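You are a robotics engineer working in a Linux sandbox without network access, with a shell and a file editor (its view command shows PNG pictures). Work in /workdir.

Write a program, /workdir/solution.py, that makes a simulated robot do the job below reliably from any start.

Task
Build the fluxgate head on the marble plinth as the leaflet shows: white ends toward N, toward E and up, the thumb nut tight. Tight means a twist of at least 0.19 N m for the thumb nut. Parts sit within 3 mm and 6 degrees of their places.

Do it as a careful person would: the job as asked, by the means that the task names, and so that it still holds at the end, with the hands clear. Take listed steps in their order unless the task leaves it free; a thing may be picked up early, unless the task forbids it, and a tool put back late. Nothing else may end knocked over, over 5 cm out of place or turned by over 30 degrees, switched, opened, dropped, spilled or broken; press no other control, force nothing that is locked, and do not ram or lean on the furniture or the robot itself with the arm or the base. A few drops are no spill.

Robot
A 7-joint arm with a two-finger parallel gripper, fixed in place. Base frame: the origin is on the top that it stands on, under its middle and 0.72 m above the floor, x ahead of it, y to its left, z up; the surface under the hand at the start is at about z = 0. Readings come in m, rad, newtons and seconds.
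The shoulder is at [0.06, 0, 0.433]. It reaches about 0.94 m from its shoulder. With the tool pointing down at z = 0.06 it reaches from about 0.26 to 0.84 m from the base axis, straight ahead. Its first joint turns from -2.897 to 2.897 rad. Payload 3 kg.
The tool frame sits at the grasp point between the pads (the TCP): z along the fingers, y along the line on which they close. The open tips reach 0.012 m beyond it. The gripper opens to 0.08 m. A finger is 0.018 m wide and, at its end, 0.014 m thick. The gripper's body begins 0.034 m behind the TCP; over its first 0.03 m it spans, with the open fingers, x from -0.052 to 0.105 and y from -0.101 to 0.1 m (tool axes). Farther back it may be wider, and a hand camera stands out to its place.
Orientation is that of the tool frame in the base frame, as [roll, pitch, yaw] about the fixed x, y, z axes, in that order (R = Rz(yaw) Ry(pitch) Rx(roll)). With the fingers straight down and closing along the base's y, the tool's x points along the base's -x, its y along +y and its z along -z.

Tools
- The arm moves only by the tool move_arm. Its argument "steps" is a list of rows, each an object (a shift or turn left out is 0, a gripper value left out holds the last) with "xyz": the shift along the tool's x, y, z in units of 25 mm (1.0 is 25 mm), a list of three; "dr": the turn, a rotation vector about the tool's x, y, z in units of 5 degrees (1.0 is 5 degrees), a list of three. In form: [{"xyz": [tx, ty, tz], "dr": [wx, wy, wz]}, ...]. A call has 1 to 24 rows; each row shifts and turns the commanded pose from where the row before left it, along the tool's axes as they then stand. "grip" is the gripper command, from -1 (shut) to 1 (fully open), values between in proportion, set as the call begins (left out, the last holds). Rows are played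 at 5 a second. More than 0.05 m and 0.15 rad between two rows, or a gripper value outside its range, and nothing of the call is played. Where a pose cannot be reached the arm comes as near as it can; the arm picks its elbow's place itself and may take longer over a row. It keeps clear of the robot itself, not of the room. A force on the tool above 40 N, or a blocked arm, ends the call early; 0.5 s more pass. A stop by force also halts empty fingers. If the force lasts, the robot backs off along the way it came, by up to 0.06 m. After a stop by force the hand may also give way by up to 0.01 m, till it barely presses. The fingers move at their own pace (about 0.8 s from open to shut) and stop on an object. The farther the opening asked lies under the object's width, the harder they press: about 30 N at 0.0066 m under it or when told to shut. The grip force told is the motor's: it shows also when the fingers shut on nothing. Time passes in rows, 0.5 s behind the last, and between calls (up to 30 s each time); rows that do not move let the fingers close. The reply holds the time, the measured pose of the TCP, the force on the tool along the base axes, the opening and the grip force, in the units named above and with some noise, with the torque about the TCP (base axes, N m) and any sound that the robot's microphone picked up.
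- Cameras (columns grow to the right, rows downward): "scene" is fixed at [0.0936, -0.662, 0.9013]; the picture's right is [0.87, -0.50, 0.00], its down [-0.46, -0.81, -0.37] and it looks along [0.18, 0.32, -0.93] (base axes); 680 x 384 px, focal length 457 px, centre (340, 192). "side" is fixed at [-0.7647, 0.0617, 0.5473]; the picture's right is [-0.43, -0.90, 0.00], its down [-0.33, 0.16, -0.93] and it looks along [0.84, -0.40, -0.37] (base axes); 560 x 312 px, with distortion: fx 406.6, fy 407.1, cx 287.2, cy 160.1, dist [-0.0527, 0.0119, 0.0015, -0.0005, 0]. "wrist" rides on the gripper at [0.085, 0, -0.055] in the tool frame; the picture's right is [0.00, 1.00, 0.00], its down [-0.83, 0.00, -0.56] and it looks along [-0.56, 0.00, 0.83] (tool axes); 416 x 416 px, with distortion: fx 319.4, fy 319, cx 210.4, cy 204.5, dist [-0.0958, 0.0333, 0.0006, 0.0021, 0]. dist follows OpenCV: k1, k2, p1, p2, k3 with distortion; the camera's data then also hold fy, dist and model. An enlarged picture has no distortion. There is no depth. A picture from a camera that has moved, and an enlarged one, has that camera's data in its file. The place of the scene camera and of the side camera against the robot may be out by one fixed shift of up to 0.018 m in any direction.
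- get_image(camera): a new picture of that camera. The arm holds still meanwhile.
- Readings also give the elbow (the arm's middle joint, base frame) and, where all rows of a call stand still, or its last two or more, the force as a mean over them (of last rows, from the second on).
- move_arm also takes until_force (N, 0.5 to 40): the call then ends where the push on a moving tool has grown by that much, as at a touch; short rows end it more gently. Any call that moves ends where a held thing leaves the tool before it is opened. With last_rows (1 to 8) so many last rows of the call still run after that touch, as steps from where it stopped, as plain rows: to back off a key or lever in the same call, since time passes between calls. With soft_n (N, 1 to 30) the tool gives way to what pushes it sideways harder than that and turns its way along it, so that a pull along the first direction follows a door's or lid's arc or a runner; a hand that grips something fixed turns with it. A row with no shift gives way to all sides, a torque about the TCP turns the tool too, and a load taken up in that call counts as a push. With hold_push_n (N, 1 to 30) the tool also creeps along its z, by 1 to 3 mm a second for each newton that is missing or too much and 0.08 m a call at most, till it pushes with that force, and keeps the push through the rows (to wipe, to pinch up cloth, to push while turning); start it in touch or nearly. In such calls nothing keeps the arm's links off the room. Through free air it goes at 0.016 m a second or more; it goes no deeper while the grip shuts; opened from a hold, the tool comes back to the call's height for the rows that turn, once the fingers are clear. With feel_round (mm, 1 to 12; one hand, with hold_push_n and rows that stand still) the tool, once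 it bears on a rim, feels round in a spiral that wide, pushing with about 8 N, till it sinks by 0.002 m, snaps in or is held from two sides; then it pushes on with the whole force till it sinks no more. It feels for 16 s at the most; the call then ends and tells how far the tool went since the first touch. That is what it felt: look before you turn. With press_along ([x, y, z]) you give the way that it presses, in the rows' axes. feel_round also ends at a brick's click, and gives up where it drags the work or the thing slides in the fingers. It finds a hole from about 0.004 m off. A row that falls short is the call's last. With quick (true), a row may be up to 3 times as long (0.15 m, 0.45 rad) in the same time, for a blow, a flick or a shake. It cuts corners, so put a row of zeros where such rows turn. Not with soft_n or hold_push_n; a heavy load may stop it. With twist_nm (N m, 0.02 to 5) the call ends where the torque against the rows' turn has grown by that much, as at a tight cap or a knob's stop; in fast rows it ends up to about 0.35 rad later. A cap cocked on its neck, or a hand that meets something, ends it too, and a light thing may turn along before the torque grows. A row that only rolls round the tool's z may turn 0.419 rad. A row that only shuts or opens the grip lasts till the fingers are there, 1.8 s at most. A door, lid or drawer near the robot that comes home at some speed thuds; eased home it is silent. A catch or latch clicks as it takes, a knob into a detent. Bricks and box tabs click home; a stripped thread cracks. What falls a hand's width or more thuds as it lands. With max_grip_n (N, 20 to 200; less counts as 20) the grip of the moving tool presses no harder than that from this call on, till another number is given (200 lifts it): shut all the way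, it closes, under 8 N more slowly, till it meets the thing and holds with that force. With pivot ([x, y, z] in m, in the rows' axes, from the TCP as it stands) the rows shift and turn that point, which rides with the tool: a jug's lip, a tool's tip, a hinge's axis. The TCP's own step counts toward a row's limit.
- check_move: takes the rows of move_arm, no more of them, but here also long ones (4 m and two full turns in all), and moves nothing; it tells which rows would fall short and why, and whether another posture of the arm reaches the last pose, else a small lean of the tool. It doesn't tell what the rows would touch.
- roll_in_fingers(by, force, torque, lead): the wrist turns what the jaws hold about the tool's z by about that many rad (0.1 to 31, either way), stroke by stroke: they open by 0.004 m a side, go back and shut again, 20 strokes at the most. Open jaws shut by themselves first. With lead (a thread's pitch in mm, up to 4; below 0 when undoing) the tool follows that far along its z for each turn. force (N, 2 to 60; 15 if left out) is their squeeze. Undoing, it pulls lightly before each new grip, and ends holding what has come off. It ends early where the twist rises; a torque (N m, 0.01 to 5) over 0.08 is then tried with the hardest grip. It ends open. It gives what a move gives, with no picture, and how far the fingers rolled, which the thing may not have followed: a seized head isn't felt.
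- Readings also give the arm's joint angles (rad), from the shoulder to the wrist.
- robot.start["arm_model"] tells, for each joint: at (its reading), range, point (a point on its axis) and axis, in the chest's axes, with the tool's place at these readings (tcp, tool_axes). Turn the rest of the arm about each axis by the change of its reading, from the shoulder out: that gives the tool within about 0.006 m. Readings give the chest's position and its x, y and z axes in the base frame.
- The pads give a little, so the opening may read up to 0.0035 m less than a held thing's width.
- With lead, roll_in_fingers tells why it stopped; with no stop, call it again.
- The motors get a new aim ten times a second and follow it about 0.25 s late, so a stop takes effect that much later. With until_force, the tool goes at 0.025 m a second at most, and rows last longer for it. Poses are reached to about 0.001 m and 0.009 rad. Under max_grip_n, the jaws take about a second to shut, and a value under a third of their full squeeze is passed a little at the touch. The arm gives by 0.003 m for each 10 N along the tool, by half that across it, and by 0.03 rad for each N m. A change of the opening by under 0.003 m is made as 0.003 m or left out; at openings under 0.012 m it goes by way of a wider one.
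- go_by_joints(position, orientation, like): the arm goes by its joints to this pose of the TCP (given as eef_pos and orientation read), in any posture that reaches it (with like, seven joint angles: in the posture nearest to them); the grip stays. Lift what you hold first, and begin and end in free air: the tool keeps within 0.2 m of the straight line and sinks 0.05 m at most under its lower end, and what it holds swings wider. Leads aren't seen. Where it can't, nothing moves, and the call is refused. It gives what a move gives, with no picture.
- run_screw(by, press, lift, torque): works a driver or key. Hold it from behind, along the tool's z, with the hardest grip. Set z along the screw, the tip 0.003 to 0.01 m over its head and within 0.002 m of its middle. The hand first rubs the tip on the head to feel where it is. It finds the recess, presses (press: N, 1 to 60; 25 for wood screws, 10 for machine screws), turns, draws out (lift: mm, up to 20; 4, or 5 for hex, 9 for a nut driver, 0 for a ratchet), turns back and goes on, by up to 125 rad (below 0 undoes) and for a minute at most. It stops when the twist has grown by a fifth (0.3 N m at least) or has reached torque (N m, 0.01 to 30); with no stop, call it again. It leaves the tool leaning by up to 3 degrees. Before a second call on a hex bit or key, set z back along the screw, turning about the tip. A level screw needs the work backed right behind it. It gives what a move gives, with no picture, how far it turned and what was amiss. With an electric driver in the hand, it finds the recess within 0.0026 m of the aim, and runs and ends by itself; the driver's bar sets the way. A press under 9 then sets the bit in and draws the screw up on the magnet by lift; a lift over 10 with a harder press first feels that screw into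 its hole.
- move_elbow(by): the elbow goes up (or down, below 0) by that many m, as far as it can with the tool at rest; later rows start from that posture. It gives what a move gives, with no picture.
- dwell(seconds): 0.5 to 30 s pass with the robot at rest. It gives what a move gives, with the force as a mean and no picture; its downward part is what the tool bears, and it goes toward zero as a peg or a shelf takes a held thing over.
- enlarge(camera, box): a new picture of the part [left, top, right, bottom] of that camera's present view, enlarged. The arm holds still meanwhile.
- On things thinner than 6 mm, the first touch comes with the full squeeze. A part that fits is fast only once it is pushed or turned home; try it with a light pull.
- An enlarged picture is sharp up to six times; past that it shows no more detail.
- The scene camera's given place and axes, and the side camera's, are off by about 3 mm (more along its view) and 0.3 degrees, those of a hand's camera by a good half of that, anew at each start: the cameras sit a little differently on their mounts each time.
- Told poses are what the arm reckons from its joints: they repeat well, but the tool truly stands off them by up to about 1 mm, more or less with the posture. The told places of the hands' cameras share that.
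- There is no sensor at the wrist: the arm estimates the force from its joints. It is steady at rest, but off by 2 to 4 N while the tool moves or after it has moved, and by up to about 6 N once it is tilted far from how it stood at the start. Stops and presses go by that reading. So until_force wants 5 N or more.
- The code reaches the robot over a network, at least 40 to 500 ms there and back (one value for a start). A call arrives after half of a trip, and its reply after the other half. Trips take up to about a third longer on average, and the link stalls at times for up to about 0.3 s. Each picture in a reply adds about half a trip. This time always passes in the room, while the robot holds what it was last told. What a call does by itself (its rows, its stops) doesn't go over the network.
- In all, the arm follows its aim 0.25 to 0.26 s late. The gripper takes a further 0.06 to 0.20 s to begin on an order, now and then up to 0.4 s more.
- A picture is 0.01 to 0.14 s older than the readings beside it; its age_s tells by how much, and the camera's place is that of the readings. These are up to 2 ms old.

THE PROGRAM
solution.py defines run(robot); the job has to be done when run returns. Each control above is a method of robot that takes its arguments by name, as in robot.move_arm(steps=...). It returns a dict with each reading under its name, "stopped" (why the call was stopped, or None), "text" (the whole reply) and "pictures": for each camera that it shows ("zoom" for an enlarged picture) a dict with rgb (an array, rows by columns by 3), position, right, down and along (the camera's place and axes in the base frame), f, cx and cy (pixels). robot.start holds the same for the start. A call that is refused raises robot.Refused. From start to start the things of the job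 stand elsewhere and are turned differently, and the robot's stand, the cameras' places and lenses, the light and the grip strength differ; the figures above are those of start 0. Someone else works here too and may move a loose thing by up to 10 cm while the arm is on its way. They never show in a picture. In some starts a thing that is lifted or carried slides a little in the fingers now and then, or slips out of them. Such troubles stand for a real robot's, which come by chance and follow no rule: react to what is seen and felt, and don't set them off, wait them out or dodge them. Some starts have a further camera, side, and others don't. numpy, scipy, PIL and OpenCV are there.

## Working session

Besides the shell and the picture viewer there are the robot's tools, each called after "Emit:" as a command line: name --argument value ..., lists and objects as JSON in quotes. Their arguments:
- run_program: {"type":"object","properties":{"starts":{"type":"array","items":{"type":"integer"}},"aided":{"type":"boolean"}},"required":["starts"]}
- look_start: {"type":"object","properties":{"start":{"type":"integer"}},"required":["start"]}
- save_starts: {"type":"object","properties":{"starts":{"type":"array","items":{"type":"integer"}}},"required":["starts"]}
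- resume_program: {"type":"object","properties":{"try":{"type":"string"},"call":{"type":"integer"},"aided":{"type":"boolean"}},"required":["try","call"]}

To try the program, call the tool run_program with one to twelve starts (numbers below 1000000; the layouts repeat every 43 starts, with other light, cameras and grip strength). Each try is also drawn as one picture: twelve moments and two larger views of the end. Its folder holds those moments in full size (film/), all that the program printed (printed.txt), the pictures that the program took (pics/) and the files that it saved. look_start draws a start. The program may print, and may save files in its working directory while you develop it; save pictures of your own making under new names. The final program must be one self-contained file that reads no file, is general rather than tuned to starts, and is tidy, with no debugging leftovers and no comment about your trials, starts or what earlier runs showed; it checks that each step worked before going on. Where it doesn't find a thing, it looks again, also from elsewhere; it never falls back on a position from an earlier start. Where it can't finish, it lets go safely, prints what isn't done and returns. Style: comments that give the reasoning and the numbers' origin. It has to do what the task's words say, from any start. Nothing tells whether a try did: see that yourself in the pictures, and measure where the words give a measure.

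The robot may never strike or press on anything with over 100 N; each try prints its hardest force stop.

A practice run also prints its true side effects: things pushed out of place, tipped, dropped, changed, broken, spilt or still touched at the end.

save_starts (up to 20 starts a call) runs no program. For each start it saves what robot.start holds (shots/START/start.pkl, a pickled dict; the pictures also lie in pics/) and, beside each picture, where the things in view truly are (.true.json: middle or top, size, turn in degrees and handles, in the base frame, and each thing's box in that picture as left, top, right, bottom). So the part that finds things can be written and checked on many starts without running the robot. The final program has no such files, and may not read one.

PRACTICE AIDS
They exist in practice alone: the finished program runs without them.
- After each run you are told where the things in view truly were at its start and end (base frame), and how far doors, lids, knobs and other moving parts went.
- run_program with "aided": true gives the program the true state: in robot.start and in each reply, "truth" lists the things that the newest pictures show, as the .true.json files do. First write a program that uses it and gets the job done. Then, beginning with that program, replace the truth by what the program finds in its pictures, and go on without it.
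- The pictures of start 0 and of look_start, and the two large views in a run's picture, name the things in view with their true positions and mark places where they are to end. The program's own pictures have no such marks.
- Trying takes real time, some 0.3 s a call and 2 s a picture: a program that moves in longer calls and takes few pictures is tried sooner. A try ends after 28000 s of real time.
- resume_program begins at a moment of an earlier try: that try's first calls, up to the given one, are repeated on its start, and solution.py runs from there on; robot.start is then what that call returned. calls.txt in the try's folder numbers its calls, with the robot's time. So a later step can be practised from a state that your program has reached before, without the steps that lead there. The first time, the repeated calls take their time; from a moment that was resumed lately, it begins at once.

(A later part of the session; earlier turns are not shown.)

```bash
cd /workdir && cat src/e_job.py
```

```text
# ---------------------------------------------------------------- the job

# What to look for: a shape, its pose over the table and the part's pose on it. At first the
# blue sensor stands in its block, and the strap lies on its rest. A fallen nut may lie on its disc.
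FLIP = frame(0.017 * UP, (np.pi, 0, 0))     # turns the nut over about the middle of its disc
SIGNS = {name: [(PARTS[name], lie, SAME) for lie in lies] for name, lies in LIES.items()}
SIGNS['blue sensor'].insert(0, (BLOCK, SAME, frame(0.005 * UP)))
SIGNS['clamp strap'].insert(0, (PARTS['clamp strap'], frame(0.014 * UP), SAME))
SIGNS['thumb nut'].append((PARTS['thumb nut'], frame(-0.004 * UP), FLIP))
HOLDERS = {'blue sensor': 'block', 'clamp strap': 'rest'}

IN_HAND = (3 * MM, 0.4 * MM, 2 * MM, 0.015, 0.06, 0.015)    # the pads leave a part free only along their faces
LOOSE = (3 * MM,) * 3 + (0.06,) * 3
ANYHOW = (0.02,) * 3 + (0.3,) * 3
CLEAR, SURE = 0.6, 0.8      # of an outline's share that is in place: a wrong pose has under 0.6, most true ones over 0.8
TIGHT = 0.19        # N m, as the task asks
TWIST = 0.3         # N m: what the nut gets, for the wrist reads a twist only to about 0.05 N m


def holder(name, pose):
    """The place of the holder that a part's pose speaks for, if any."""
    if name == 'blue sensor' and pose[2, 2] > 0.98 and abs(pose[2, 3] - 0.005) < 0.0025:
        return {'block': flat(*pose[:2, 3], 0)}
    if name == 'clamp strap' and pose[2, 2] > 0.995 and abs(pose[2, 3] - 0.014) < 0.003:
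        return {'rest': flat(*pose[:2, 3], yaw_of(pose)) @ frame((0.002, 0, 0))}
    return {}


def tumbles(name):
    """How a part may lie after a fall: the turns that its marks can tell apart, and those that only its outline can."""
    def tilts(*degrees):
        return [frame(turn=(0, tilt * DEG, 0)) for tilt in degrees]

    if name == 'thumb nut':
        turns, variants = headings([0]), [*tilts(0, 180), *headings(all_round(6), *tilts(35, 90))]
    elif name == 'blue sensor':
        turns, variants = headings(all_round(48), *tilts(*range(0, 151, 10))), [SAME]
    else:
        turns = headings(all_round(48), *tilts(*range(-50, 51, 10)))
        variants = headings(all_round(2 if name == 'clamp strap' else 1),
                            *[frame(turn=(roll * DEG, 0, 0)) for roll in (0, 25, -25, 50, -50)])
    return turns, [frame(PARTS[name].middle) @ variant @ frame(-PARTS[name].middle) for variant in variants]


class Eye:
    """The hand's camera."""

    def __init__(self, arm):
        self.arm = arm
        self.wide = View(arm.robot.start['pictures']['wrist'])
        self.place = inv(arm.pose) @ self.wide.told
        self.mount = SAME

    def view(self, points=None, margin=0.01):
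        """A picture without distortion: the whole view, or the part of it round some points."""
        size = self.wide.size
        low, side = np.zeros(2), size
        if points is not None:
            camera = self.arm.pose @ self.place
            pixels = self.wide.project(points, camera)
            pad = margin * self.wide.f / norm(points.mean(0) - camera[:3, 3])
            side = np.clip(np.ptp(pixels, axis=0).max() + 2 * pad, size / 5, size)
            low = np.clip((pixels.min(0) + pixels.max(0) - side) / 2, 0, size - side)
        reply = self.arm.robot.enlarge(camera='wrist', box=[int(n) for n in (*low, *(low + side))])
        return View(reply['pictures']['zoom'], self.mount, [(hand_shape(self.arm.opening), self.arm.pose)])

    def facing(self, point, distance, yaw, pitch=0.0):
        """The tool's pose that has a point in the middle of the picture."""
        tool = pointing_down(yaw, pitch)
        return frame(point - apply(tool @ self.place, distance * UP)) @ tool


class Job:
    def __init__(self, robot):
        self.robot = robot
        self.arm = Arm(robot)
        self.eye = Eye(self.arm)
        self.places = {'table': SAME, 'stand': SAME}
        self.planner = Planner(self.arm, self.places)
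        self.scene_mount = SAME
        self.load = None
        self.seated = []        # the parts that are in their seats
        self.falls = {}         # where the hand was when it lost a part
        self.barred = []        # grips that did not work: the tool's pose, and by what turn another has to differ

    # ------------------------------------------------------------ getting about

    def travel(self, way, opening=None, name=None):
        """Takes the hand to the outer end of a way."""
        goal, opening = way[-1], opening or self.arm.opening
        if near(self.arm.pose, goal, 0.03, 0.2):
            return self.arm.move(goal)
        up, over, posture = self.planner.route(way, opening, name, self.load)
        if not near(self.arm.pose, up, 0.005):
            self.arm.move(up)
        if np.abs(over - posture).max() > 0.02:
            self.arm.swing(over)
        self.arm.swing(posture, goal)

    def look_at(self, point, distance, yaws, pitch=0.0):
        """Takes the hand's camera over a point, at the first of the tool's yaws that can be had. Tells if one could.

        Where the arm would be stretched or folded, the hand leans to keep the point in sight.
        """
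        def off(pose):
            return max(norm((self.planner.aloft(pose, TRAVEL) - pose)[:2, 3]), 0.03)

        axis = apply(flat(0, 0, self.arm.chain.bearing(point)), (0, DEG, 0))
        for yaw in yaws:
            pose = min((frame(point, axis * lean) @ frame(-point) @ self.eye.facing(point, distance, yaw, pitch)
                        for lean in (0, -10, 10, -20, -30)), key=off)
            try:
                self.travel([self.planner.aloft(pose, TRAVEL)])
            except Setback:
                continue
            self.arm.rest()
            return True
        return False

    def circle(self, point):
        """Pictures of a point from three sides, as far as the arm gets there."""
        for turns in ((180, 160, 200), (80, 100, 60, 120), (280, 260, 240)):
            if self.look_at(point, 0.23, self.arm.chain.bearing(point) + np.array(turns) * DEG):
                yield self.eye.view()

    def overviews(self, scene=True):
        """Pictures of the whole work: the scene camera's, then the hand's from several sides."""
        def toward(turn):
            return flat(*self.arm.chain.shoulder[:2], max(bearing + turn * DEG, -150 * DEG))

        camera = View(self.robot.start['pictures']['scene']).pose
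        bearing = self.arm.chain.bearing(self.places['plinth'][:3, 3] if 'plinth' in self.places
                                         else camera[:3, 3] - camera[:3, 2] * camera[2, 3] / camera[2, 2])
        if scene:
            # The arm steps aside to the right, over open floor; wall and leaflet are to the left.
            self.travel([toward(-80) @ frame((0.42, 0, 0.34)) @ pointing_down(np.pi)])
            yield View(self.robot.get_image(camera='scene')['pictures']['scene'], self.scene_mount)
        for turn, radius in itertools.product((0, -30, 25), (0.4, 0.65, 0.25)):
            if self.look_at(apply(toward(turn), (radius, 0, 0)), 0.42,
                            [yaw_of(toward(turn)) + (np.pi if radius > 0.3 else np.pi / 2)], 15 * DEG):
                yield self.eye.view()

    # ------------------------------------------------------------ seeing

    def others(self, *but):
        """What may hide a thing or stand behind it."""
        things = self.planner.things('table', 'wall', *but)
        if self.load and self.load.name not in but:
            things.append((PARTS[self.load.name], self.arm.pose @ self.load.held))
        return things

    def survey(self):
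        """Finds the plinth and the leaflet, calibrates the cameras, and notes where the parts seem to be."""
        self.spot_plinth(View(self.robot.start['pictures']['scene']))
        _, rough = self.overlook()
        for _ in range(4):
            views, before = self.calibrate(), rough
            plinth = self.places['plinth']
            scene, rough = self.overlook()
            if views and near(before, rough, 8 * MM):       # else someone has moved it meanwhile
                break
        else:
            raise Setback('the plinth could not be measured')
        # The scene camera is off by as much as the plinth is in its picture.
        shift = frame((plinth[:3, 3] - rough[:3, 3]) * (1, 1, 0))
        scene.pose = shift @ scene.pose
        if not scene.hand:
            self.scene_mount = inv(scene.told) @ scene.pose
        self.places['plinth'] = plinth
        self.places['leaflet'] = self.places['wall'] = fit(
            [scene, *views], LEAFLET, shift @ self.places['leaflet'], self.others('leaflet'), reaches=(12, 8, 5))[0]
        for view in itertools.chain([scene], self.overviews(scene=False)):
            self.spot_parts(view)
            if all(name in self.places for name in PARTS):
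                break

    def overlook(self):
        """A picture that shows the plinth and the leaflet, and the plinth's place in it."""
        for view in self.overviews():
            if self.spot_plinth(view) and (self.spot_leaflet(view) or 'leaflet' in self.places):
                return view, self.places['plinth']
        raise Setback('the plinth and the leaflet were not both found')

    def spot_plinth(self, view, known=False):
        """Seeks the plinth in a picture, and tells whether it is there.

        Once known it is sought only near its old heading, for half of it looks much the same after a quarter turn.
        """
        marks, yaws, others = PLINTH.marks, all_round(72), self.others('plinth', *self.seated)
        if known:
            yaws = yaw_of(self.places['plinth']) + np.arange(-40, 41, 4) * DEG
        for name in self.seated[-1:]:       # the topmost part's marks, for those that the parts cover
            marks = [(look, apply(SEATS[name], points)) for look, points in PARTS[name].marks] + marks[-4:]
        for score, guess in search([view], marks, headings(yaws), self.arm.chain.shoulder, 0.8, others)[:2]:
            on_it = [(PARTS[name], guess @ SEATS[name]) for name in self.seated]
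            pose, share, _ = fit([view], PLINTH, guess, others + on_it, reaches=(6, 4, 3, 2, 1.5))
            if share > CLEAR and (known or score > 0.55):
                self.put_plinth(pose)
                return True
        return False

    def spot_leaflet(self, view):
        plinth = self.places['plinth'][:3, 3]
        for score, pose in search([view], LEAFLET.marks, headings(all_round(120)), plinth, 0.55, [(STAND, SAME)], 0.008):
            if score > 0.7 and apply(inv(pose), plinth)[1] < -0.15:          # it faces the plinth
                self.places['leaflet'] = self.places['wall'] = pose
                return True
        return False

    def spot_parts(self, view):
        """Notes the loose parts that an overview shows beyond doubt: they score 0.9 and more, other things 0.8 at most."""
        for name in PARTS:
            if name not in self.seated:
                for score, pose in self.candidates(name, view, self.places['plinth'][:3, 3], 0.5)[:1]:
                    if score > 0.85:
                        self.put(name, pose)

    def calibrate(self):
        """The plinth seen from three sides gives both its place and the camera's true mount. Gives the pictures."""
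        views = list(self.circle(apply(self.places['plinth'], 0.05 * UP)))
        if len(views) < 2 or not self.spot_plinth(views[0], known=True):
            return []
        level = flat(*self.places['plinth'][:2, 3], yaw_of(self.places['plinth']))
        plinth, share, mount = fit(views, PLINTH, level, reaches=(5, 3, 2, 1.2, 0.8), mount=SAME)
        if share < CLEAR:
            return []
        self.places['plinth'], self.eye.mount = plinth, mount
        return views

    def sight_plinth(self, views):
        """Measures the plinth anew; if it is not where it was, finds it again."""
        old = self.places['plinth']
        pose, share, _ = fit(views, PLINTH, flat(*old[:2, 3], yaw_of(old)), self.others('plinth'))
        if share < CLEAR:
            for view in itertools.chain(views[:1], self.overviews(scene=not self.load)):
                if self.spot_plinth(view, known=True):
                    break
            raise Setback('the plinth was not where it had been')
        self.put_plinth(pose)

    def put_plinth(self, pose):
        """Notes the plinth's place; what is already on it goes along."""
        self.places['plinth'] = pose
        self.places.update({name: pose @ SEATS[name] for name in self.seated})

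    def put(self, name, pose):
        self.places.update({name: pose, **holder(name, pose)})

    def candidates(self, name, view, around, reach):
        """(likeness, pose) of what may be the part in a picture, the likeliest first."""
        others, found = self.others(name, HOLDERS.get(name)), []
        for rank, (shape, lie, offset) in enumerate(SIGNS[name]):
            yaws = all_round(1 if shape is BLOCK else 12 if upright(name, lie) else 72)
            found += [(score - 0.03 * rank, pose @ offset)
                      for score, pose in search([view], shape.marks, headings(yaws, lie), around, reach, others)[:2]]
        return sorted(found, key=lambda candidate: -candidate[0])

    def match(self, name, views, guesses, play):
        """Notes the part at the guess whose outline fits best, and tells whether any does."""
        shape, best = PARTS[name], (CLEAR, None)
        for guess in guesses:
            under = holder(name, guess)
            others = self.others(name, *under) + [(SHAPES[key], pose) for key, pose in under.items()]
            pose, share, _ = fit(views, shape, guess, others, play)
            if share > best[0] and apply(pose, shape.corners)[:, 2].min() > -2 * MM:
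                best = share, pose
            if best[0] > SURE and len(views) == 1 and name != 'thumb nut':      # that looks much the same upside down
                break
        self.places.pop(name, None)
        if best[1] is not None:
            self.put(name, best[1])
        return name in self.places

    def sight(self, name):
        """Measures a part that the hand is over. Tells whether it was there."""
        self.arm.rest()
        shape, old = PARTS[name], self.places[name]
        for reach in (0.025, 0.16):
            view = self.eye.view(apply(old, shape.corners) if reach < 0.1 else None, reach)
            found = self.candidates(name, view, apply(old, shape.middle), reach + shape.radius / 2)
            if self.match(name, [view], [old] + [pose for score, pose in found[:3] if score > 0.7], ON_TABLE):
                return True
        return False

    def examine(self, name, point):
        """Seeks a part that may lie anyhow near a point, also on other things. Tells whether it is there."""
        self.places.pop(name, None)
        self.arm.open_to(0.08)      # out of the camera's way
        views = list(self.circle(point))
        if len(views) < 2:
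            return False
< truncated lines 294-307 >
...7, others)[:1]]
        pose, share, _ = max((fit(views, shape, guess, others) for guess in guesses), key=lambda found: found[1])
        if share > CLEAR:
            self.places[name] = pose

    def find(self, name):
        """Looks over the whole work anew, and examines what may be the part, where it fell, and the plinth."""
        for _ in range(3):
            tried = []
            for view in self.overviews():
                self.spot_plinth(view, known=True)
                self.spot_parts(view)
                plinth = apply(self.places['plinth'], 0.04 * UP)
                clues = [(0.85, self.falls.get(name, plinth)), (0.7, plinth)] + [
                    (score, apply(pose, PARTS[name].middle)) for score, pose in self.candidates(name, view, plinth, 0.55)[:2]]
                for score, point in sorted(clues, key=lambda clue: -clue[0]):
                    if score > 0.6 and all(norm(point - old) > 0.06 for old in tried):
                        tried.append(point)
                        if self.examine(name, point):
                            return True
        raise Stuck(f'the {name} is nowhere to be seen')

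    def sight_load(self, views):
        """Measures how the part sits in the fingers, where it may have slid or swung."""
        name, tool = self.load.name, self.arm.pose
        shape = PARTS[name]
        pose, share, _ = fit(views, shape, tool @ self.load.held, self.others(name), IN_HAND, tool)
        guesses = [pose @ FLIP] if name == 'thumb nut' else []
        if share < SURE:
            slides = np.array([tool @ frame((x * MM, 0, z * MM), (0, swing * DEG, 0)) @ self.load.held
                               for x, z, swing in box(range(-30, 31, 3), range(-6, 13, 3), range(-60, 61, 5))])
            guesses.append(slides[likeness(views[0], shape.marks, slides).argmax()])
        for guess in guesses:
            other, better, _ = fit(views, shape, guess, self.others(name), IN_HAND, tool)
            if better > share + 0.08:
                pose, share = other, better
        if share < CLEAR * 0.8:
            raise Misgrip(f'the {name} does not sit square in the fingers')
        self.load = self.load._replace(held=inv(tool) @ pose)

    def seems_home(self, name):
        """Whether a part lies in its seat. One camera tells a distance along its sight only half as well."""
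        shape = PARTS[name]
        views = [self.eye.view(), self.eye.view(apply(self.places[name], shape.corners))]
        self.sight_plinth(views)
        seat = self.places[name]
        pose, share, _ = fit(views, shape, seat, self.others(name), LOOSE)
        self.places[name] = pose
        middle = apply(seat, shape.middle)
        off, sight = apply(pose, shape.middle) - middle, (middle - views[0].eye) / norm(middle - views[0].eye)
        axis = 2 if name in ROUND else 0
        return (share > CLEAR and norm(off - sight * (off @ sight) / 2) < 2.5 * MM
                and angle(pose[:3, axis], seat[:3, axis]) < 5 * DEG)

    def confirm(self, name):
        """Looks at a part that was put in, in doubt from other sides too. Tells whether it counts as seated."""
        self.seated.append(name)
        self.put_plinth(self.places['plinth'])
        self.arm.rest()
        heading = yaw_of(self.arm.pose)
        for turn in (0, 90, -90):
            middle = apply(self.places['plinth'] @ SEATS[name], PARTS[name].middle)
            if turn == 0 or self.look_at(middle, 0.2, heading + (turn + np.array([0, 30, -30])) * DEG):
                with suppress(Setback):
                    if self.seems_home(name):
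                        return True
        self.seated.remove(name)
        return False

    # ------------------------------------------------------------ handling

    def reach(self, name):
        """Takes the hand over a part and gives a grip on it, chosen by what the hand's camera sees there."""
        seen = False
        for _ in range(12):
            grip = self.planner.choose(name, self.barred) if name in self.places else None
            if grip is None:
                seen = self.draw_out(name) if seen else self.find(name)
                continue
            way = self.planner.approach(grip.tool)
            if not near(self.arm.pose, way[2], 0.03, 0.2) or not seen:
                self.travel(way, grip.opening, name)
            if not seen:
                seen = self.sight(name)
            elif self.arm.can_follow(way[1], way[0], *self.planner.lift(grip.tool)[1:]):
                return grip
            else:
                self.barred.append((grip.tool, 4 * DEG))
        raise Setback(f'the hand cannot get at the {name}')

    def draw_out(self, name):
        """Draws a part that the fingers cannot get round into the open. Tells whether it is seen there."""
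        self.barred.clear()
        tool, shift = self.planner.drag(name)
        point = apply(self.places[name], PARTS[name].middle) + shift
        self.arm.open_to(0)
        self.travel(self.planner.approach(raised(tool, 0.004)), name=name)
        self.arm.creep(raised(tool, 0.007))
        if self.arm.feel(raised(tool, -0.005), force=6.0):
            self.arm.play([frame(shift) @ self.arm.pose], 3 * MM, hold_push_n=7)
        self.arm.move(*self.planner.approach(self.arm.pose)[1:], step=0.012)
        return self.examine(name, point)

    def close_in(self, name, grip):
        """Takes the open fingers down round a part. It is measured once more on the way, for it may have been moved."""
        before = self.places[name]
        self.arm.open_to(grip.opening)
        self.arm.creep(backed(grip.tool, POISE))
        if not self.sight(name) or not near(before, self.places[name], 5 * MM):
            raise Setback(f'the {name} has moved')
        tool = frame((self.places[name][:3, 3] - before[:3, 3]) * (1, 1, 0)) @ grip.tool
        self.arm.creep(backed(tool, POISE - 0.004))
        self.arm.play([backed(tool, POISE - 0.007), tool], 3 * MM, until_force=8.0)
        if not near(self.arm.pose, tool, 2.5 * MM):
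            raise Setback(f'the fingers met something on the way to the {name}')
        return tool

    def pick(self, name):
        grip = self.reach(name)
        noted = self.places[name]
        try:
            tool = self.close_in(name, grip)
            self.arm.open_to(0)
            if not self.holds(grip.width):
                self.arm.open_to(grip.opening)
                raise Setback(f'the fingers did not close on the {name}')
        except Setback:
            # All is to be looked over again. If the part was as noted, the grip and its like are to blame.
            self.barred.append((grip.tool, (30 if near(self.places.pop(name, SAME), noted, 5 * MM) else 4) * DEG))
            _, poise, hover = self.planner.approach(grip.tool)
            self.arm.move(*([poise, hover] if self.arm.pose[2, 3] < poise[2, 3] else [hover]))
            raise
        # The pads centre the part along y; along x and z it lies off by as much as the hand did.
        held = frame((inv(self.arm.pose) @ tool)[:3, 3] * (1, 0, 1)) @ grip.held
        if name in ROUND:       # its marks toward the camera
            held = held @ flat(0, 0, np.arctan2(*-apply(inv(held), self.eye.place[:3, 3])[1::-1]))
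        self.load = Load(name, grip.width, held)
        del self.places[name]
        _, clear, hover = self.planner.lift(tool)
        self.arm.creep(clear)
        self.arm.move(hover, step=0.012)
        self.arm.rest()
        self.sight_load([self.eye.view(apply(self.arm.pose @ self.load.held, PARTS[name].corners), 0.02)])

    def holds(self, width):
        return -4.5 * MM < self.arm.opening - width < 3 * MM        # the pads give by up to 3.5 mm

    def release(self):
        name, width, held = self.load
        self.places[name] = self.arm.pose @ held
        self.arm.open_to(width + 0.005)
        self.load = None
        self.arm.move(*self.planner.entrance(self.arm.pose, name)[1:], step=0.012)

    def set_aside(self):
        """Lays the load on the table, as a rule to take it again in a better grip."""
        tool, name = self.planner.layby(self.load), self.load.name
        self.travel(self.planner.entrance(tool, name), self.load.width, name)
        self.arm.feel(raised(tool, ENTRY[name]), raised(tool, -0.004), force=6.0)
        self.release()
        if all(angle(self.places[name][2, :3], lie[2, :3]) > 10 * DEG for lie in LIES[name]):     # it tips or rolls
            self.examine(name, apply(self.places[name], PARTS[name].middle))

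    def aim(self, tool):
        """Measures the load and the plinth in the same pictures, and corrects the tool's berth by that."""
        name, _, held = self.load
        spot = inv(self.places['plinth']) @ tool @ held
        self.arm.rest()
        corners = np.vstack([apply(pose @ held, PARTS[name].corners) for pose in (self.arm.pose, tool)])
        views = [self.eye.view(), self.eye.view(corners)]
        self.sight_load(views)
        self.sight_plinth(views)
        aimed = self.places['plinth'] @ spot @ inv(self.load.held)
        if not near(aimed, tool, 4 * MM, 4 * DEG):
            raise Setback(f'the {name} has slid in the fingers, or the plinth has shifted')
        return aimed

    def seat(self, tool):
        """Brings the load into its seat, with the tool in the given berth; the nut only onto its thread."""
        name = self.load.name
        self.travel(self.planner.entrance(tool, name), self.load.width, name)
        tool = self.aim(tool)
        self.arm.creep(raised(tool, ENTRY[name] + 0.03), raised(tool, ENTRY[name] + 0.004))
        tool = self.aim(tool)
        self.arm.creep(raised(tool, ENTRY[name]))
        if not (self.thread(tool) if name == 'thumb nut' else self.lower(tool)):
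            self.arm.move(raised(tool, ENTRY[name]), step=0.005)
            raise Setback(f'the {name} did not go in')

    def lower(self, tool):
        """Lowers the load till it bears, and tells whether that is at the berth.

        A part that has missed its seat stays at least 4 mm higher. There the robot feels
        for the opening; the strap passes two in a row, the blue sensor and the stud.
        """
        def height():
            return self.arm.pose[2, 3] - tool[2, 3]

        for _ in range(2):
            self.arm.feel(raised(tool, height() - 0.002), raised(tool, -0.004))
            rim = height()
            if rim < 2.5 * MM or not self.holds(self.load.width):
                break
            self.arm.feel_round()
            if height() > rim - 2 * MM:
                break
            tool = raised(self.arm.pose, -height())
        return height() < 2.5 * MM and self.holds(self.load.width)

    def thread(self, tool):
        """Slides the nut down to the thread and turns it on under a light push, till it stands a light pull."""
        if not self.lower(raised(tool, THREAD)):
            return False
        self.arm.play([self.arm.pose @ flat(0, 0, FIRST_TURN)], 0.025, hold_push_n=5)
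        height = self.arm.pose[2, 3]
        self.arm.feel(raised(self.arm.pose, 0.005), force=5.0)
        return self.arm.pose[2, 3] - height < 3 * MM and self.holds(self.load.width)

    def tighten(self):
        """Runs the threaded nut down, and tells whether it stopped at full depth with the twist asked for."""
        self.load = None
        left = 2 * np.pi * THREAD / PITCH - FIRST_TURN
        for _ in range(12):
            # A call has time for 15 rad. The last has to begin well before the nut bears, to feel the twist rise.
            stopped = self.arm.roll(min(left - 4, 12) if left > 6 else left + 6, torque=TWIST) or ''
            left -= abs(self.arm.reply['fingers rolled'])
            slipped = re.search(r'about ([\d.]+) N m', stopped)
            twist = TWIST if 'rose to the torque' in stopped else float(slipped[1]) if slipped else 0
            if twist > TIGHT + 0.03 and left < 2 * np.pi:
                return True
            if stopped or left < 0:         # it stuck too soon or the fingers slipped: back a little, and anew
                self.arm.roll(-1.5)
                left = max(left, 0) + 1.5
        return False

    # ------------------------------------------------------------ the steps

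    def take_stock(self):
        """After a setback: notes whether the load is gone, and then takes the fingers up."""
        self.arm.rest()
        if self.load and not self.holds(self.load.width):
            self.falls[self.load.name] = self.arm.pose[:3, 3] * (1, 1, 0) + 0.03 * UP
            self.load = None
            self.arm.play([raised(self.arm.pose, 0.03)], 0.01)

    def install(self, name):
        """Puts a part in, going back a step for whatever does not work. The nut is only started on its thread."""
        troubles = 0        # with the present grip
        for _ in range(16):
            try:
                if not self.load:
                    troubles = 0
                    self.pick(name)
                berths = self.planner.seatings(self.load) if troubles < 3 else []
                if not berths:
                    self.set_aside()
                    continue
                self.seat(berths[0][1])
                if name == 'thumb nut':
                    return
                self.release()
                if self.confirm(name):
                    return
                print(f'Once more: the {name} is not in its seat.')
            except Setback as setback:
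                print(f'Once more: {setback}.')
                troubles += 3 if isinstance(setback, Misgrip) else 1
                self.take_stock()
        raise Stuck(f'the {name} could not be put in')

    def build(self):
        self.survey()
        for name in PARTS:
            self.install(name)
        if not self.tighten():
            raise Stuck('the thumb nut did not come tight')
        self.arm.move(*self.planner.entrance(self.arm.pose, 'thumb nut')[1:], step=0.012)
        if not self.confirm('thumb nut'):
            raise Stuck('the thumb nut is not seen at its place')

    def withdraw(self):
        """Lets go of what is still held, and takes the hand well clear."""
        self.take_stock()
        if self.load:
            with suppress(Setback):
                self.set_aside()
            self.take_stock()
        if self.load:       # it is set down on whatever is under it
            self.arm.feel(raised(self.arm.pose, -self.arm.pose[2, 3]), force=6.0)
        if self.arm.reply['finger_force'] > 5:
            self.arm.open_to(self.arm.opening + 0.012)
        self.arm.play([raised(self.arm.pose, 0.03), self.planner.aloft(self.arm.pose, TRAVEL + 0.04)], 0.015)


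def run(robot):
    job = Job(robot)
    try:
        job.build()
    except (Stuck, robot.Refused) as reason:
        print(f'Stopped: {reason}.')
    job.withdraw()
    missing = [name for name in PARTS if name not in job.seated]
    print(f'Not done: {", ".join(missing)}.' if missing else 'The head is built and the thumb nut is tight.')
```

Emit:
resume_program --try "030_start89" --call 116

```text
start 89: the program ran to its end; ended at 551 s after 100 calls; force stops 0; side effects: none; picture: runs/032_start89/film.png
truly, at the start (base frame, m): marble plinth middle [0.585, -0.056, 0.05], turned -18.0 degrees; fluxgate sensor middle [0.498, 0.151, 0.008], turned 52.0 degrees; fluxgate sensor middle [0.339, 0.108, 0.008], turned -60.0 degrees; fluxgate sensor middle [0.768, 0.178, 0.043], turned -6.0 degrees; clamp strap middle [0.894, 0.077, 0.019], turned 108.0 degrees; thumb nut middle [0.632, 0.126, 0.007], turned 68.0 degrees
truly, at the end (base frame, m): marble plinth middle [0.585, -0.056, 0.05], turned -18.0 degrees; fluxgate sensor middle [0.585, -0.056, 0.052], turned 72.0 degrees; fluxgate sensor middle [0.585, -0.056, 0.069], turned -18.0 degrees; fluxgate sensor middle [0.628, -0.034, 0.082], turned -23.0 degrees; clamp strap middle [0.587, -0.056, 0.082], turned 27.0 degrees; thumb nut middle [0.542, -0.078, 0.093], turned 37.0 degrees; sensor block middle [0.768, 0.178, 0.01], turned -6.0 degrees; strap rest middle [0.894, 0.075, 0.007], turned 110.0 degrees
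Once more: the clamp strap does not sit square in the fingers.
set_aside ===   real 404s
The head is built and the thumb nut is tight.
real 1016s
```

```bash
cd /workdir && sed -n 290,310p src/e_job.py; cat src/d_plan.py
```

```text
        self.arm.open_to(0.08)      # out of the camera's way
        views = list(self.circle(point))
        if len(views) < 2:
            return False
        turns, variants = tumbles(name)
        found = search(views, PARTS[name].marks, turns, point, 0.12, self.others(name), 0.004, np.arange(0.008, 0.12, 0.004))
        plain = [pose for view in views for score, pose in self.candidates(name, view, point, 0.12)[:1] if score > 0.7]
        there = self.match(name, views, plain + [pose @ variant for _, pose in found for variant in variants], ANYHOW)
        for key in HOLDERS.values():
            if key in self.places and norm(self.places[key][:3, 3] - point) < 0.12:
                self.sight_holder(key, views)
        return there

    def sight_holder(self, name, views):
        """Measures the block or the rest anew, for a falling part may have shifted it."""
        shape, old, others = SHAPES[name], self.places[name], self.others(name)
        marks = [mark for mark in shape.marks if mark[0] != 'white']
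        guesses = [old] + [pose for _, pose in search(views, marks, headings(all_round(48)), old[:3, 3], 0.07, others)[:1]]
        pose, share, _ = max((fit(views, shape, guess, others) for guess in guesses), key=lambda found: found[1])
        if share > CLEAR:
            self.places[name] = pose


# ---------------------------------------------------------------- planning

SHAPES = {'plinth': PLINTH, 'block': BLOCK, 'rest': REST, 'table': TABLE, **PARTS,
          'leaflet': LEAFLET, 'wall': WALL, 'stand': STAND}
FURNITURE = ('leaflet', 'wall')
ROUND = ('blue sensor', 'thumb nut')        # about their z

HOVER = 0.075       # the camera has a part in the middle of its picture from this far back
POISE = 0.026       # from this far back the fingertips are just clear of any part
TRAVEL = 0.16       # the fingertips then pass 28 mm over the finished head
# How far over its seat each part is still 4 mm clear of what takes it.
ENTRY = {'red sensor': 0.013, 'green sensor': 0.013, 'blue sensor': 0.036, 'clamp strap': 0.047, 'thumb nut': 0.017}
FIRST_TURN = 1.5    # rad: the nut is turned so far onto its thread before the fingers first open

# How each part can lie on the bare table, the handiest way first.
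LIES = {'red sensor': [frame(0.008 * UP)], 'green sensor': [frame(0.008 * UP)],
        'blue sensor': [SAME, frame(0.008 * UP, (0, np.pi / 2, 0))], 'clamp strap': [SAME], 'thumb nut': [SAME]}

Grip = namedtuple('Grip', 'cost tool opening width held')
Load = namedtuple('Load', 'name width held')        # held: the part's pose in the tool frame


def upright(name, pose):
    """Whether it is a round part on end, which is the same from all sides."""
    return name in ROUND and abs(pose[2, 2]) > 0.95


def holds(name, pose):
    """Where the fingers can take a part: (cost, yaws, point, width, fingertips' level) in the base frame."""
    if upright(name, pose):
        # High on the rod, to end over its socket; on the nut's disc, to end over the strap.
        spots = [(0, (0, 0, 66), 16, 11) if name == 'blue sensor' else (0, (0, 0, 8.5), 25.8, 5.5)]
    elif name == 'blue sensor':
        spots = [(abs(z - 66) / 15, (0, 0, z), 14.3 if 28 < z < 54 else 16, 6.5) for z in (66, 52, 38, 24, 10)]
    elif name == 'thumb nut':
        spots = [(0, (0, 0, 8.5), 25.8, 9)]
    elif name == 'clamp strap':
        # The strap ends on the green sensor, so no fingertip may stand out under it.
        # A deeper hold serves only to fetch it.
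        spots = [(abs(x) / 15 + extra, (x, 0, 4.5), 26 + x / 12, below) for x in (0, -20, 20, -44, 44)
                 for extra, below in ((0, 3.7), (1, 10), (2, 16.5))]
    else:
        spots = [(abs(x) / 15, (x, 0, 0), 15.7 if abs(x) > 30 else 14.1, 6.5) for x in (0, -12, 12, -22, 22, -41, 41)]
    along = np.arctan2(*pose[1::-1, 2 if name in ROUND else 0])
    yaws = all_round(24) if upright(name, pose) else along + all_round(2)
    points = apply(pose, np.array([spot[1] for spot in spots]) * MM)
    bottom = apply(pose, PARTS[name].corners)[:, 2].min()
    found = [(cost, yaws, point, width * MM, point[2] - below * MM)
             for (cost, _, width, below), point in zip(spots, points)]
    if name == 'blue sensor' and abs(pose[2, 2]) < 0.05:        # by its ends, should it have rolled against something
        found += [(4, yaws + np.pi / 2, points[2] + apply(flat(0, 0, along), (0, aside * MM, 0)), 76 * MM, bottom + MM)
                  for aside in (0, 5, -5)]
    return [(*hold, max(level, min(bottom, 0.004) + MM)) for *hold, level in found]


def both_ways(*degrees):
    return np.unique([degrees, np.negative(degrees)]) * DEG


def grips(name, pose, heading=0.0):
    """The ways to take a part, the plainest first, and of equals the one nearest to a heading.

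    The hand may lean along the pads (pitch) or across them (roll). It may also come
    askew onto a long part, which then turns to the pads as they close.
    """
    def price(yaw, pitch, roll, skew):
        cost = (abs(pitch) / 15 + abs(roll) / 4 + abs(skew) / 10) / DEG
        if name in ROUND and pose[2, 2] < 0.95:     # it has fallen over, and the farther the hand can right it the better
            cost += angle(-pointing_down(yaw, pitch)[:3, 2], pose[:3, 2]) / (4 * DEG)
        return cost

    lying_long = name != 'thumb nut' and not upright(name, pose)
    leans = list(itertools.product(both_ways(0, 6, 12, 24, 35, 45),
                                   both_ways(0, 8, 18, 28) if name == 'clamp strap' else both_ways(0, 8),
                                   both_ways(0, 10, 20, 30, 45, 60) if lying_long else both_ways(0)))
    ways = [(cost + price(yaw, *lean), yaw, *lean, *hold)
            for cost, yaws, *hold in holds(name, pose) for yaw in yaws for lean in leans]
    for cost, yaw, pitch, roll, skew, point, width, level in sorted(
            ways, key=lambda way: way[0] - 0.07 * math.cos(way[1] - heading)):
        tool = pointing_down(yaw, pitch, roll)
        # 7 mm of air at each pad, but 3 mm in a roll, which takes the lower finger toward the table.
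        span = width / np.cos(skew) + 0.018 * abs(np.tan(skew))
        opening = min(round(span + (0.006 if roll else 0.014), 3), 0.08)
        way = tool[2, :3] * (1, 0, 1) / norm(tool[2, 0:3:2])            # upward, along the pads
        lowest = -np.abs(tool[2, :3]) @ (0.009, opening / 2 + 0.014, TIP)
        rise = (level - lowest - point[2]) / (way @ tool[2, :3])
        cover = np.abs(way) @ (0.009, 0, TIP) - rise                    # of the pads beyond the part's middle
        # Askew, the pads' edges touch first. One that comes onto the part's end squeezes it out.
        edge = norm(point - apply(pose, PARTS[name].middle)) + (0.009 + width / 2 * abs(np.sin(skew))) / np.cos(skew)
        if 3 * MM < cover < 12 * MM and span < 0.077 and (skew == 0 or edge < min(PARTS[name].radius, 0.048) + 0.005):
            tool[:3, 3] = point + tool[:3, :3] @ way * rise
            turned = frame(point) @ flat(0, 0, skew) @ frame(-point) @ tool
            yield Grip(cost, turned, opening, width, inv(tool) @ pose)


def spins(name):
    """The turns that leave a part's place as it is."""
    return [flat(0, 0, yaw * DEG) for yaw in (range(0, 360, 15) if name in ROUND else (0,))]


class Planner:
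    """Chooses grips and ways that the arm reaches and that touch nothing else."""

    def __init__(self, arm, places):
        self.arm, self.chain, self.places = arm, arm.chain, places

    def things(self, *but):
        return [(SHAPES[name], pose) for name, pose in self.places.items() if name not in but]

    def only(self, *names):
        return [(SHAPES[name], pose) for name, pose in self.places.items() if name in names]

    def hand_gap(self, tool, opening, name=None, load=None):
        """The room round the hand, less 3 mm for its body and 8 mm toward the furniture, which is known less well.

        The fingers come near things only by feel, and may touch the named part. A load counts as part of the hand.
        """
        fingers, body = apply(tool, finger_skin(round(opening, 3))), apply(tool, HAND_SKIN)
        carried = apply(tool @ load.held, PARTS[load.name].skin) if load else np.empty((0, 3))
        gap = clearance(self.things(*FURNITURE), body, 0.003)
        if gap > 0:
            gap = clearance(self.only(*FURNITURE), np.vstack([carried, body]), 0.008, gap)
        if gap > 0:
            gap = clearance(self.things(name), np.vstack([carried, fingers]), 0, gap)
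        return gap

    def arm_gap(self, joints):
        return clearance(self.things('stand'), *self.chain.balls(joints))

    def follow(self, path, opening, name=None, load=None):
        """The postures at a path's corners, or None if the arm cannot follow it freely.

        The elbow stays straight up unless a joint would then come near its limit.
        """
        if (not self.chain.spans(path[0]) or self.hand_gap(path[0], opening, name, load) <= 0
                or any(self.hand_gap(pose, opening, name, load) <= 0 for pose in stations(path, 0.015, 0.15))):
            return None
        best = 0.0, None
        for swivel in (0, 0.4, -0.4, 0.8, -0.8):
            joints, postures = self.chain.guess(path[0], swivel), []
            for pose in path:
                joints = self.chain.solve(pose, joints)
                if joints is None or self.arm_gap(joints) <= 0:
                    break
                postures.append(joints)
            else:
                slack = min(map(self.chain.slack, postures))
                if slack > best[0] + (0.05 if best[1] else 0):
                    best = slack, postures
            if best[0] > 0.12:
                break
        return best[1]

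    def aloft(self, pose, height=0.0):
        """The pose lifted to a height, and shifted to where the arm is neither folded nor stretched.

        The wrist is 0.21 m behind the TCP and 0.088 m nearer the base; the elbow
        has room to spare while it is 0.235 to 0.69 m from the shoulder.
        """
        pose = raised(pose, max(height - pose[2, 3], 0))
        *across, up = apply(pose, (0, 0, -0.21)) - self.chain.shoulder
        least, most = 0.088 + np.sqrt(np.maximum(np.square((0.235, 0.69)) - up ** 2, 0))
        return frame(np.r_[across, 0] * (np.clip(norm(across), least, most) / norm(across) - 1)) @ pose

    def approach(self, tool):
        """The way out from a grip for the empty hand, up to where it looks at the part."""
        return [tool, backed(tool, POISE), self.aloft(backed(tool, HOVER))]

    def lift(self, tool):
        """The way out with a part: straight up first, and farther from the block or the plinth, which have holes."""
        rise = 0.05 if tool[2, 3] > 0.045 else 0.02
        return [tool, raised(tool, rise), self.aloft(backed(raised(tool, rise), HOVER - rise))]

    def entrance(self, tool, name):
        """The way out from a berth, up to where the hand looks at it."""
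        return [tool, raised(tool, ENTRY[name]), self.aloft(raised(tool, ENTRY[name] + 0.05))]

    def strain(self, path, opening, name):
        """What it costs to have the tool at the start of a path and leave by it; None if that cannot be done."""
        postures = self.follow([*path, self.aloft(path[-1], TRAVEL)], opening, name)
        if postures is None:
            return None
        tight = max(0.0, 1 - min(map(self.chain.slack, postures)) / 0.3)
        return 2 * tight ** 3 + 2 * abs(postures[0][2]) + 0.1 * abs(postures[0][6] - self.arm.joints[6])

    def berths(self, load, place):
        """(cost, tool pose) for each free way of holding the load at a place, the cheapest first."""
        found = []
        for spin in spins(load.name):
            tool = place @ spin @ inv(load.held)
            if tool[2, 2] < -0.5:
                cost = self.strain(self.entrance(tool, load.name), load.width + 0.005, load.name)
                if cost is not None:
                    found.append((cost, tool))
        return sorted(found, key=lambda berth: berth[0])

    def seatings(self, load):
        """The berths at the load's seat. The nut has to lie on the tool's z, and the wrist needs room to turn it."""
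        seat = self.places['plinth'] @ SEATS[load.name]
        if load.name != 'thumb nut':
            return self.berths(load, seat)
        if load.held[2, 2] > -np.cos(4 * DEG) or norm(apply(load.held, 0.0085 * UP)[:2]) > 3 * MM:
            return []
        return [(cost, tool) for cost, tool in self.berths(load, seat)
                if self.follow([tool, tool @ flat(0, 0, FIRST_TURN)], load.width, load.name)]

    def effort(self, name, grip):
        """What it costs to take a grip and lift the part; None if that cannot be done."""
        def room(pose):
            points = apply(pose, PARTS[name].skin)
            return min(clearance(self.things(name, 'table', 'block', 'rest'), points),
                       clearance(self.only(*FURNITURE), points, 0.008))

        cost = self.strain(self.approach(grip.tool), grip.opening, name)
        if cost is None or room(grip.tool @ grip.held) < min(0.003, room(self.places[name]) - 1e-4):
            return None         # out of reach, or the part would turn into something
        if self.strain(self.lift(grip.tool), grip.width, name) is None:
            return None
        gap = clearance(self.things(name, 'table'), apply(grip.tool, HAND_SKIN))
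        return grip.cost + cost + max(0.0, 2 - gap / 0.01)      # under 20 mm of room count against it

    def choose(self, name, barred=()):
        """The best grip, or None. Having to lay the part down and grip it anew costs like a lean of 45 degrees."""
        best, seatable = (np.inf, None), {}
        for grip in grips(name, self.places[name], yaw_of(self.arm.pose)):
            if grip.cost > best[0] - 0.2:
                break
            key = tuple(np.round(grip.held[:3, 2:] if name in ROUND else grip.held[:3], 3).ravel())
            if any(near(grip.tool, tool, 0.006, turn) for tool, turn in barred) or (
                    seatable.get(key) == [] and grip.cost + 3 > best[0]):
                continue
            cost = self.effort(name, grip)
            if cost is None or cost > best[0]:
                continue
            if key not in seatable:
                seatable[key] = self.seatings(Load(name, grip.width, grip.held))
            cost += seatable[key][0][0] if seatable[key] else 3
            if cost < best[0]:
                best = cost, grip
        return best[1]

    def drag(self, name):
        """A way to draw a part into the open under the shut fingertips: the tool's pose on it, and the shift."""
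        pose, others = self.places[name], self.things(name, 'table')
        points = apply(pose, PARTS[name].skin)

        def room(shift):
            return clearance(others, points + shift + 0.002 * UP, cap=0.1)

        # A round part on its side rolls at half the fingertips' pace, and has left them behind after 24 mm.
        rolls = name in ROUND and not upright(name, pose)
        ways = [way for way in ring(1, 0, 16) if all(room(way * far) > min(room(0), 0.003) - MM for far in (0.015, 0.03))]
        topples = name == 'blue sensor' and not rolls
        for way in [] if topples else sorted(ways, key=lambda way: -room(way * 0.04))[:5]:
            shift = way * 0.024 / max(norm(np.cross(way, pose[:3, 2])) * rolls, 0.5)
            for pitch, (_, _, point, *_), yaw in itertools.product(
                    np.array([0, 6, 12, 24]) * DEG, holds(name, pose), all_round(24)):
                top = points[norm((points - point)[:, :2], axis=1) < 0.015, 2].max()
                tool = pointing_down(yaw, -pitch)
                tool[:3, 3] = (*point[:2], top) - 0.003 * way - apply(tool, (0.009 * np.sign(pitch), 0, TIP))
                over = raised(tool, 0.004)      # the last bit is by feel
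                if (self.strain(self.approach(over), 0, name) is not None
                        and self.strain([over, *self.approach(frame(shift) @ over)], 0, name) is not None):
                    return tool, shift
        raise Setback(f'the hand cannot get at the {name}')

    def layby(self, load):
        """A berth on the bare table, if possible one from which a plain grip takes the load to its seat."""
        name, here = load.name, self.arm.pose[:3, 3]
        # The table's top reaches well beyond this stretch in front of the leaflet, where the parts lie.
        spots = apply(self.places['leaflet'], box(np.arange(-0.25, 0.31, 0.04), np.arange(-0.44, -0.16, 0.04), (0,)))
        awkward = np.abs(norm(spots[:, :2] - self.chain.shoulder[:2], axis=1) - 0.48)
        spots = [spot for spot in spots[np.argsort(norm(spots - here, axis=1) + 2 * awkward)]
                 if clearance(self.things('table'), spot[None] + 0.01 * UP, cap=0.1) > PARTS[name].radius + 0.02][:20]
        yaws = yaw_of(self.arm.pose @ load.held) + np.array([0, 30, -30, 60, -60, 90, -90, 140, -140]) * DEG
        found = []
        for lie, spot in itertools.product(LIES[name], spots):
            for yaw in yaws[:1] if upright(name, lie) else yaws:
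                place = flat(*spot[:2], yaw) @ frame(-apply(lie, PARTS[name].middle) * (1, 1, 0)) @ lie
                # After a deep hold the fingertips reach the table first, and the part falls the last millimetres.
                tips = apply(place @ inv(load.held), finger_skin(round(load.width + 0.005, 3)))[:, 2].min()
                for _, tool in self.berths(load, raised(place, 0 if name in ROUND else max(0.0005 - tips, 0)))[:1]:
                    _, plainest = next(itertools.groupby(grips(name, place), key=lambda grip: grip.cost))
                    if any(self.strain(self.approach(grip.tool), grip.opening, name) is not None
                           and self.seatings(Load(name, grip.width, grip.held)) for grip in plainest):
                        return tool
                    found.append(tool)
        return found[0] if found else self.tipping(load, spots)

    def tipping(self, load, spots):
        """A berth for a load that cannot be laid flat: as nearly upright as may be, to tip the rest by itself.

        Near the table the hand can turn through 75 degrees, so a nut that is upside down comes onto its edge first.
        """
        name, width, held = load
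        points = np.vstack([apply(held, PARTS[name].corners), finger_skin(round(width + 0.005, 3))])
        pitches = sorted(np.arange(-45, 61, 3) * DEG, key=lambda pitch: -(pointing_down(0, pitch) @ held)[2, 2])
        yaws = yaw_of(self.arm.pose) + np.array([0, 45, -45, 90, -90, 135, -135, 180]) * DEG
        for pitch, spot, yaw in itertools.product(pitches, spots, yaws):
            tool = pointing_down(yaw, pitch)
            tool[:3, 3] = spot + UP * (0.0005 - apply(tool, points)[:, 2].min())
            if self.strain(self.entrance(tool, name), width + 0.005, name) is not None:
                return tool
        raise Setback(f'there is no place to lay the {name} down')

    def route(self, way, opening, name=None, load=None):
        """How to get to the outer end of a way: the pose to rise to, then the postures to swing through."""
        here = self.arm.pose
        hang = here[2, 3] - apply(here @ load.held, PARTS[load.name].corners)[:, 2].min() if load else 0
        for height in TRAVEL + max(hang - 0.02, 0) + np.array([0, 0.06, 0.12, 0.2]):
            up = self.aloft(here, height)
            start = self.chain.solve(up, self.arm.joints, slack=-0.2)       # the robot's own elbow may do better
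            down = self.follow([*way, self.aloft(way[-1], height)], opening, name)
            if start is not None and down is not None and all(
                    min(self.hand_gap(self.chain.place(joints)[0], opening, name, load), self.arm_gap(joints)) > 0
                    for joints in np.linspace(start, down[-1], 25)[1:]):
                return up, down[-1], down[-2]
        raise Setback('there is no free way for the arm')
```

Emit:
resume_program --try "030_start89" --call 133

```text
start 89: the program ran to its end; ended at 1252 s after 243 calls; force stops 0; side effects: none; picture: runs/033_start89/film.png
truly, at the start (base frame, m): marble plinth middle [0.585, -0.056, 0.05], turned -18.0 degrees; fluxgate sensor middle [0.498, 0.151, 0.008], turned 52.0 degrees; fluxgate sensor middle [0.339, 0.108, 0.008], turned -60.0 degrees; fluxgate sensor middle [0.768, 0.178, 0.043], turned -6.0 degrees; clamp strap middle [0.894, 0.077, 0.019], turned 108.0 degrees; thumb nut middle [0.632, 0.126, 0.007], turned 68.0 degrees
truly, at the end (base frame, m): marble plinth middle [0.585, -0.056, 0.05], turned -18.0 degrees; fluxgate sensor middle [0.585, -0.056, 0.052], turned 72.0 degrees; fluxgate sensor middle [0.585, -0.056, 0.069], turned -18.0 degrees; fluxgate sensor middle [0.628, -0.034, 0.082], turned -22.0 degrees; clamp strap middle [0.952, 0.081, 0.014], turned 152.0 degrees; thumb nut middle [0.632, 0.126, 0.007], turned 68.0 degrees; strap rest middle [0.919, 0.067, 0.007], turned 118.0 degrees; sensor block middle [0.768, 0.178, 0.01], turned -6.0 degrees; leaflet middle [0.774, 0.342, 0.133], turned -11.0 degrees
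examine === clamp strap True real 123s
Once more: the hand cannot get at the clamp strap.
examine === clamp strap True real 236s
Once more: the hand cannot get at the clamp strap.
examine === clamp strap True real 365s
Once more: the hand cannot get at the clamp strap.
examine === clamp strap True real 480s
Once more: the hand cannot get at the clamp strap.
examine === clamp strap True real 584s
Once more: the hand cannot get at the clamp strap.
examine === clamp strap True real 689s
Once more: the hand cannot get at the clamp strap.
examine === clamp strap True real 781s
Once more: the hand cannot get at the clamp strap.
examine === clamp strap True real 888s
Once more: the hand cannot get at the clamp strap.
examine === clamp strap True real 992s
Once more: the hand cannot get at the clamp strap.
examine === clamp strap True real 1094s
Once more: the hand cannot get at the clamp strap.
examine === clamp strap True real 1198s
Once more: the hand cannot get at the clamp strap.
examine === clamp strap True real 1311s
Once more: the hand cannot get at the clamp strap.
examine === clamp strap True real 1416s
Once more: the hand cannot get at the clamp strap.
examine === clamp strap True real 1532s
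Once more: the hand cannot get at the clamp strap.
examine === clamp strap True real 1640s
Once more: the hand cannot get at the clamp strap.
examine === clamp strap True real 1756s
Once more: the hand cannot get at the clamp strap.
Stopped: the clamp strap could not be put in.
Not done: clamp strap, thumb nut.
real 1802s
```

Emit:
resume_program --try "030_start90" --call 197

```text
start 90: the program ran to its end; ended at 696 s after 84 calls; force stops 0; side effects: none; picture: runs/034_start90/film.png
truly, at the start (base frame, m): marble plinth middle [0.284, -0.299, 0.05], turned 137.0 degrees; fluxgate sensor middle [0.213, -0.122, 0.008], turned -168.0 degrees; fluxgate sensor middle [0.093, -0.215, 0.008], turned 101.0 degrees; fluxgate sensor middle [0.383, -0.387, 0.043], turned -75.0 degrees; clamp strap middle [0.496, -0.26, 0.019], turned 65.0 degrees; thumb nut middle [0.301, -0.137, 0.007], turned -94.0 degrees; leaflet middle [0.475, -0.009, 0.133], turned -36.0 degrees; strap rest middle [0.495, -0.262, 0.007], turned 65.0 degrees
truly, at the end (base frame, m): marble plinth middle [0.284, -0.299, 0.05], turned 137.0 degrees; fluxgate sensor middle [0.284, -0.299, 0.052], turned -133.0 degrees; fluxgate sensor middle [0.284, -0.299, 0.069], turned 137.0 degrees; fluxgate sensor middle [0.237, -0.301, 0.082], turned -55.0 degrees; clamp strap middle [0.281, -0.299, 0.082], turned -178.0 degrees; thumb nut middle [0.332, -0.297, 0.093], turned -114.0 degrees; sensor block middle [0.382, -0.388, 0.01], turned -75.0 degrees; strap rest middle [0.496, -0.262, 0.007], turned 62.0 degrees; leaflet middle [0.475, -0.009, 0.133], turned -36.0 degrees
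examine === clamp strap True real 530s
The head is built and the thumb nut is tight.
real 1092s
```

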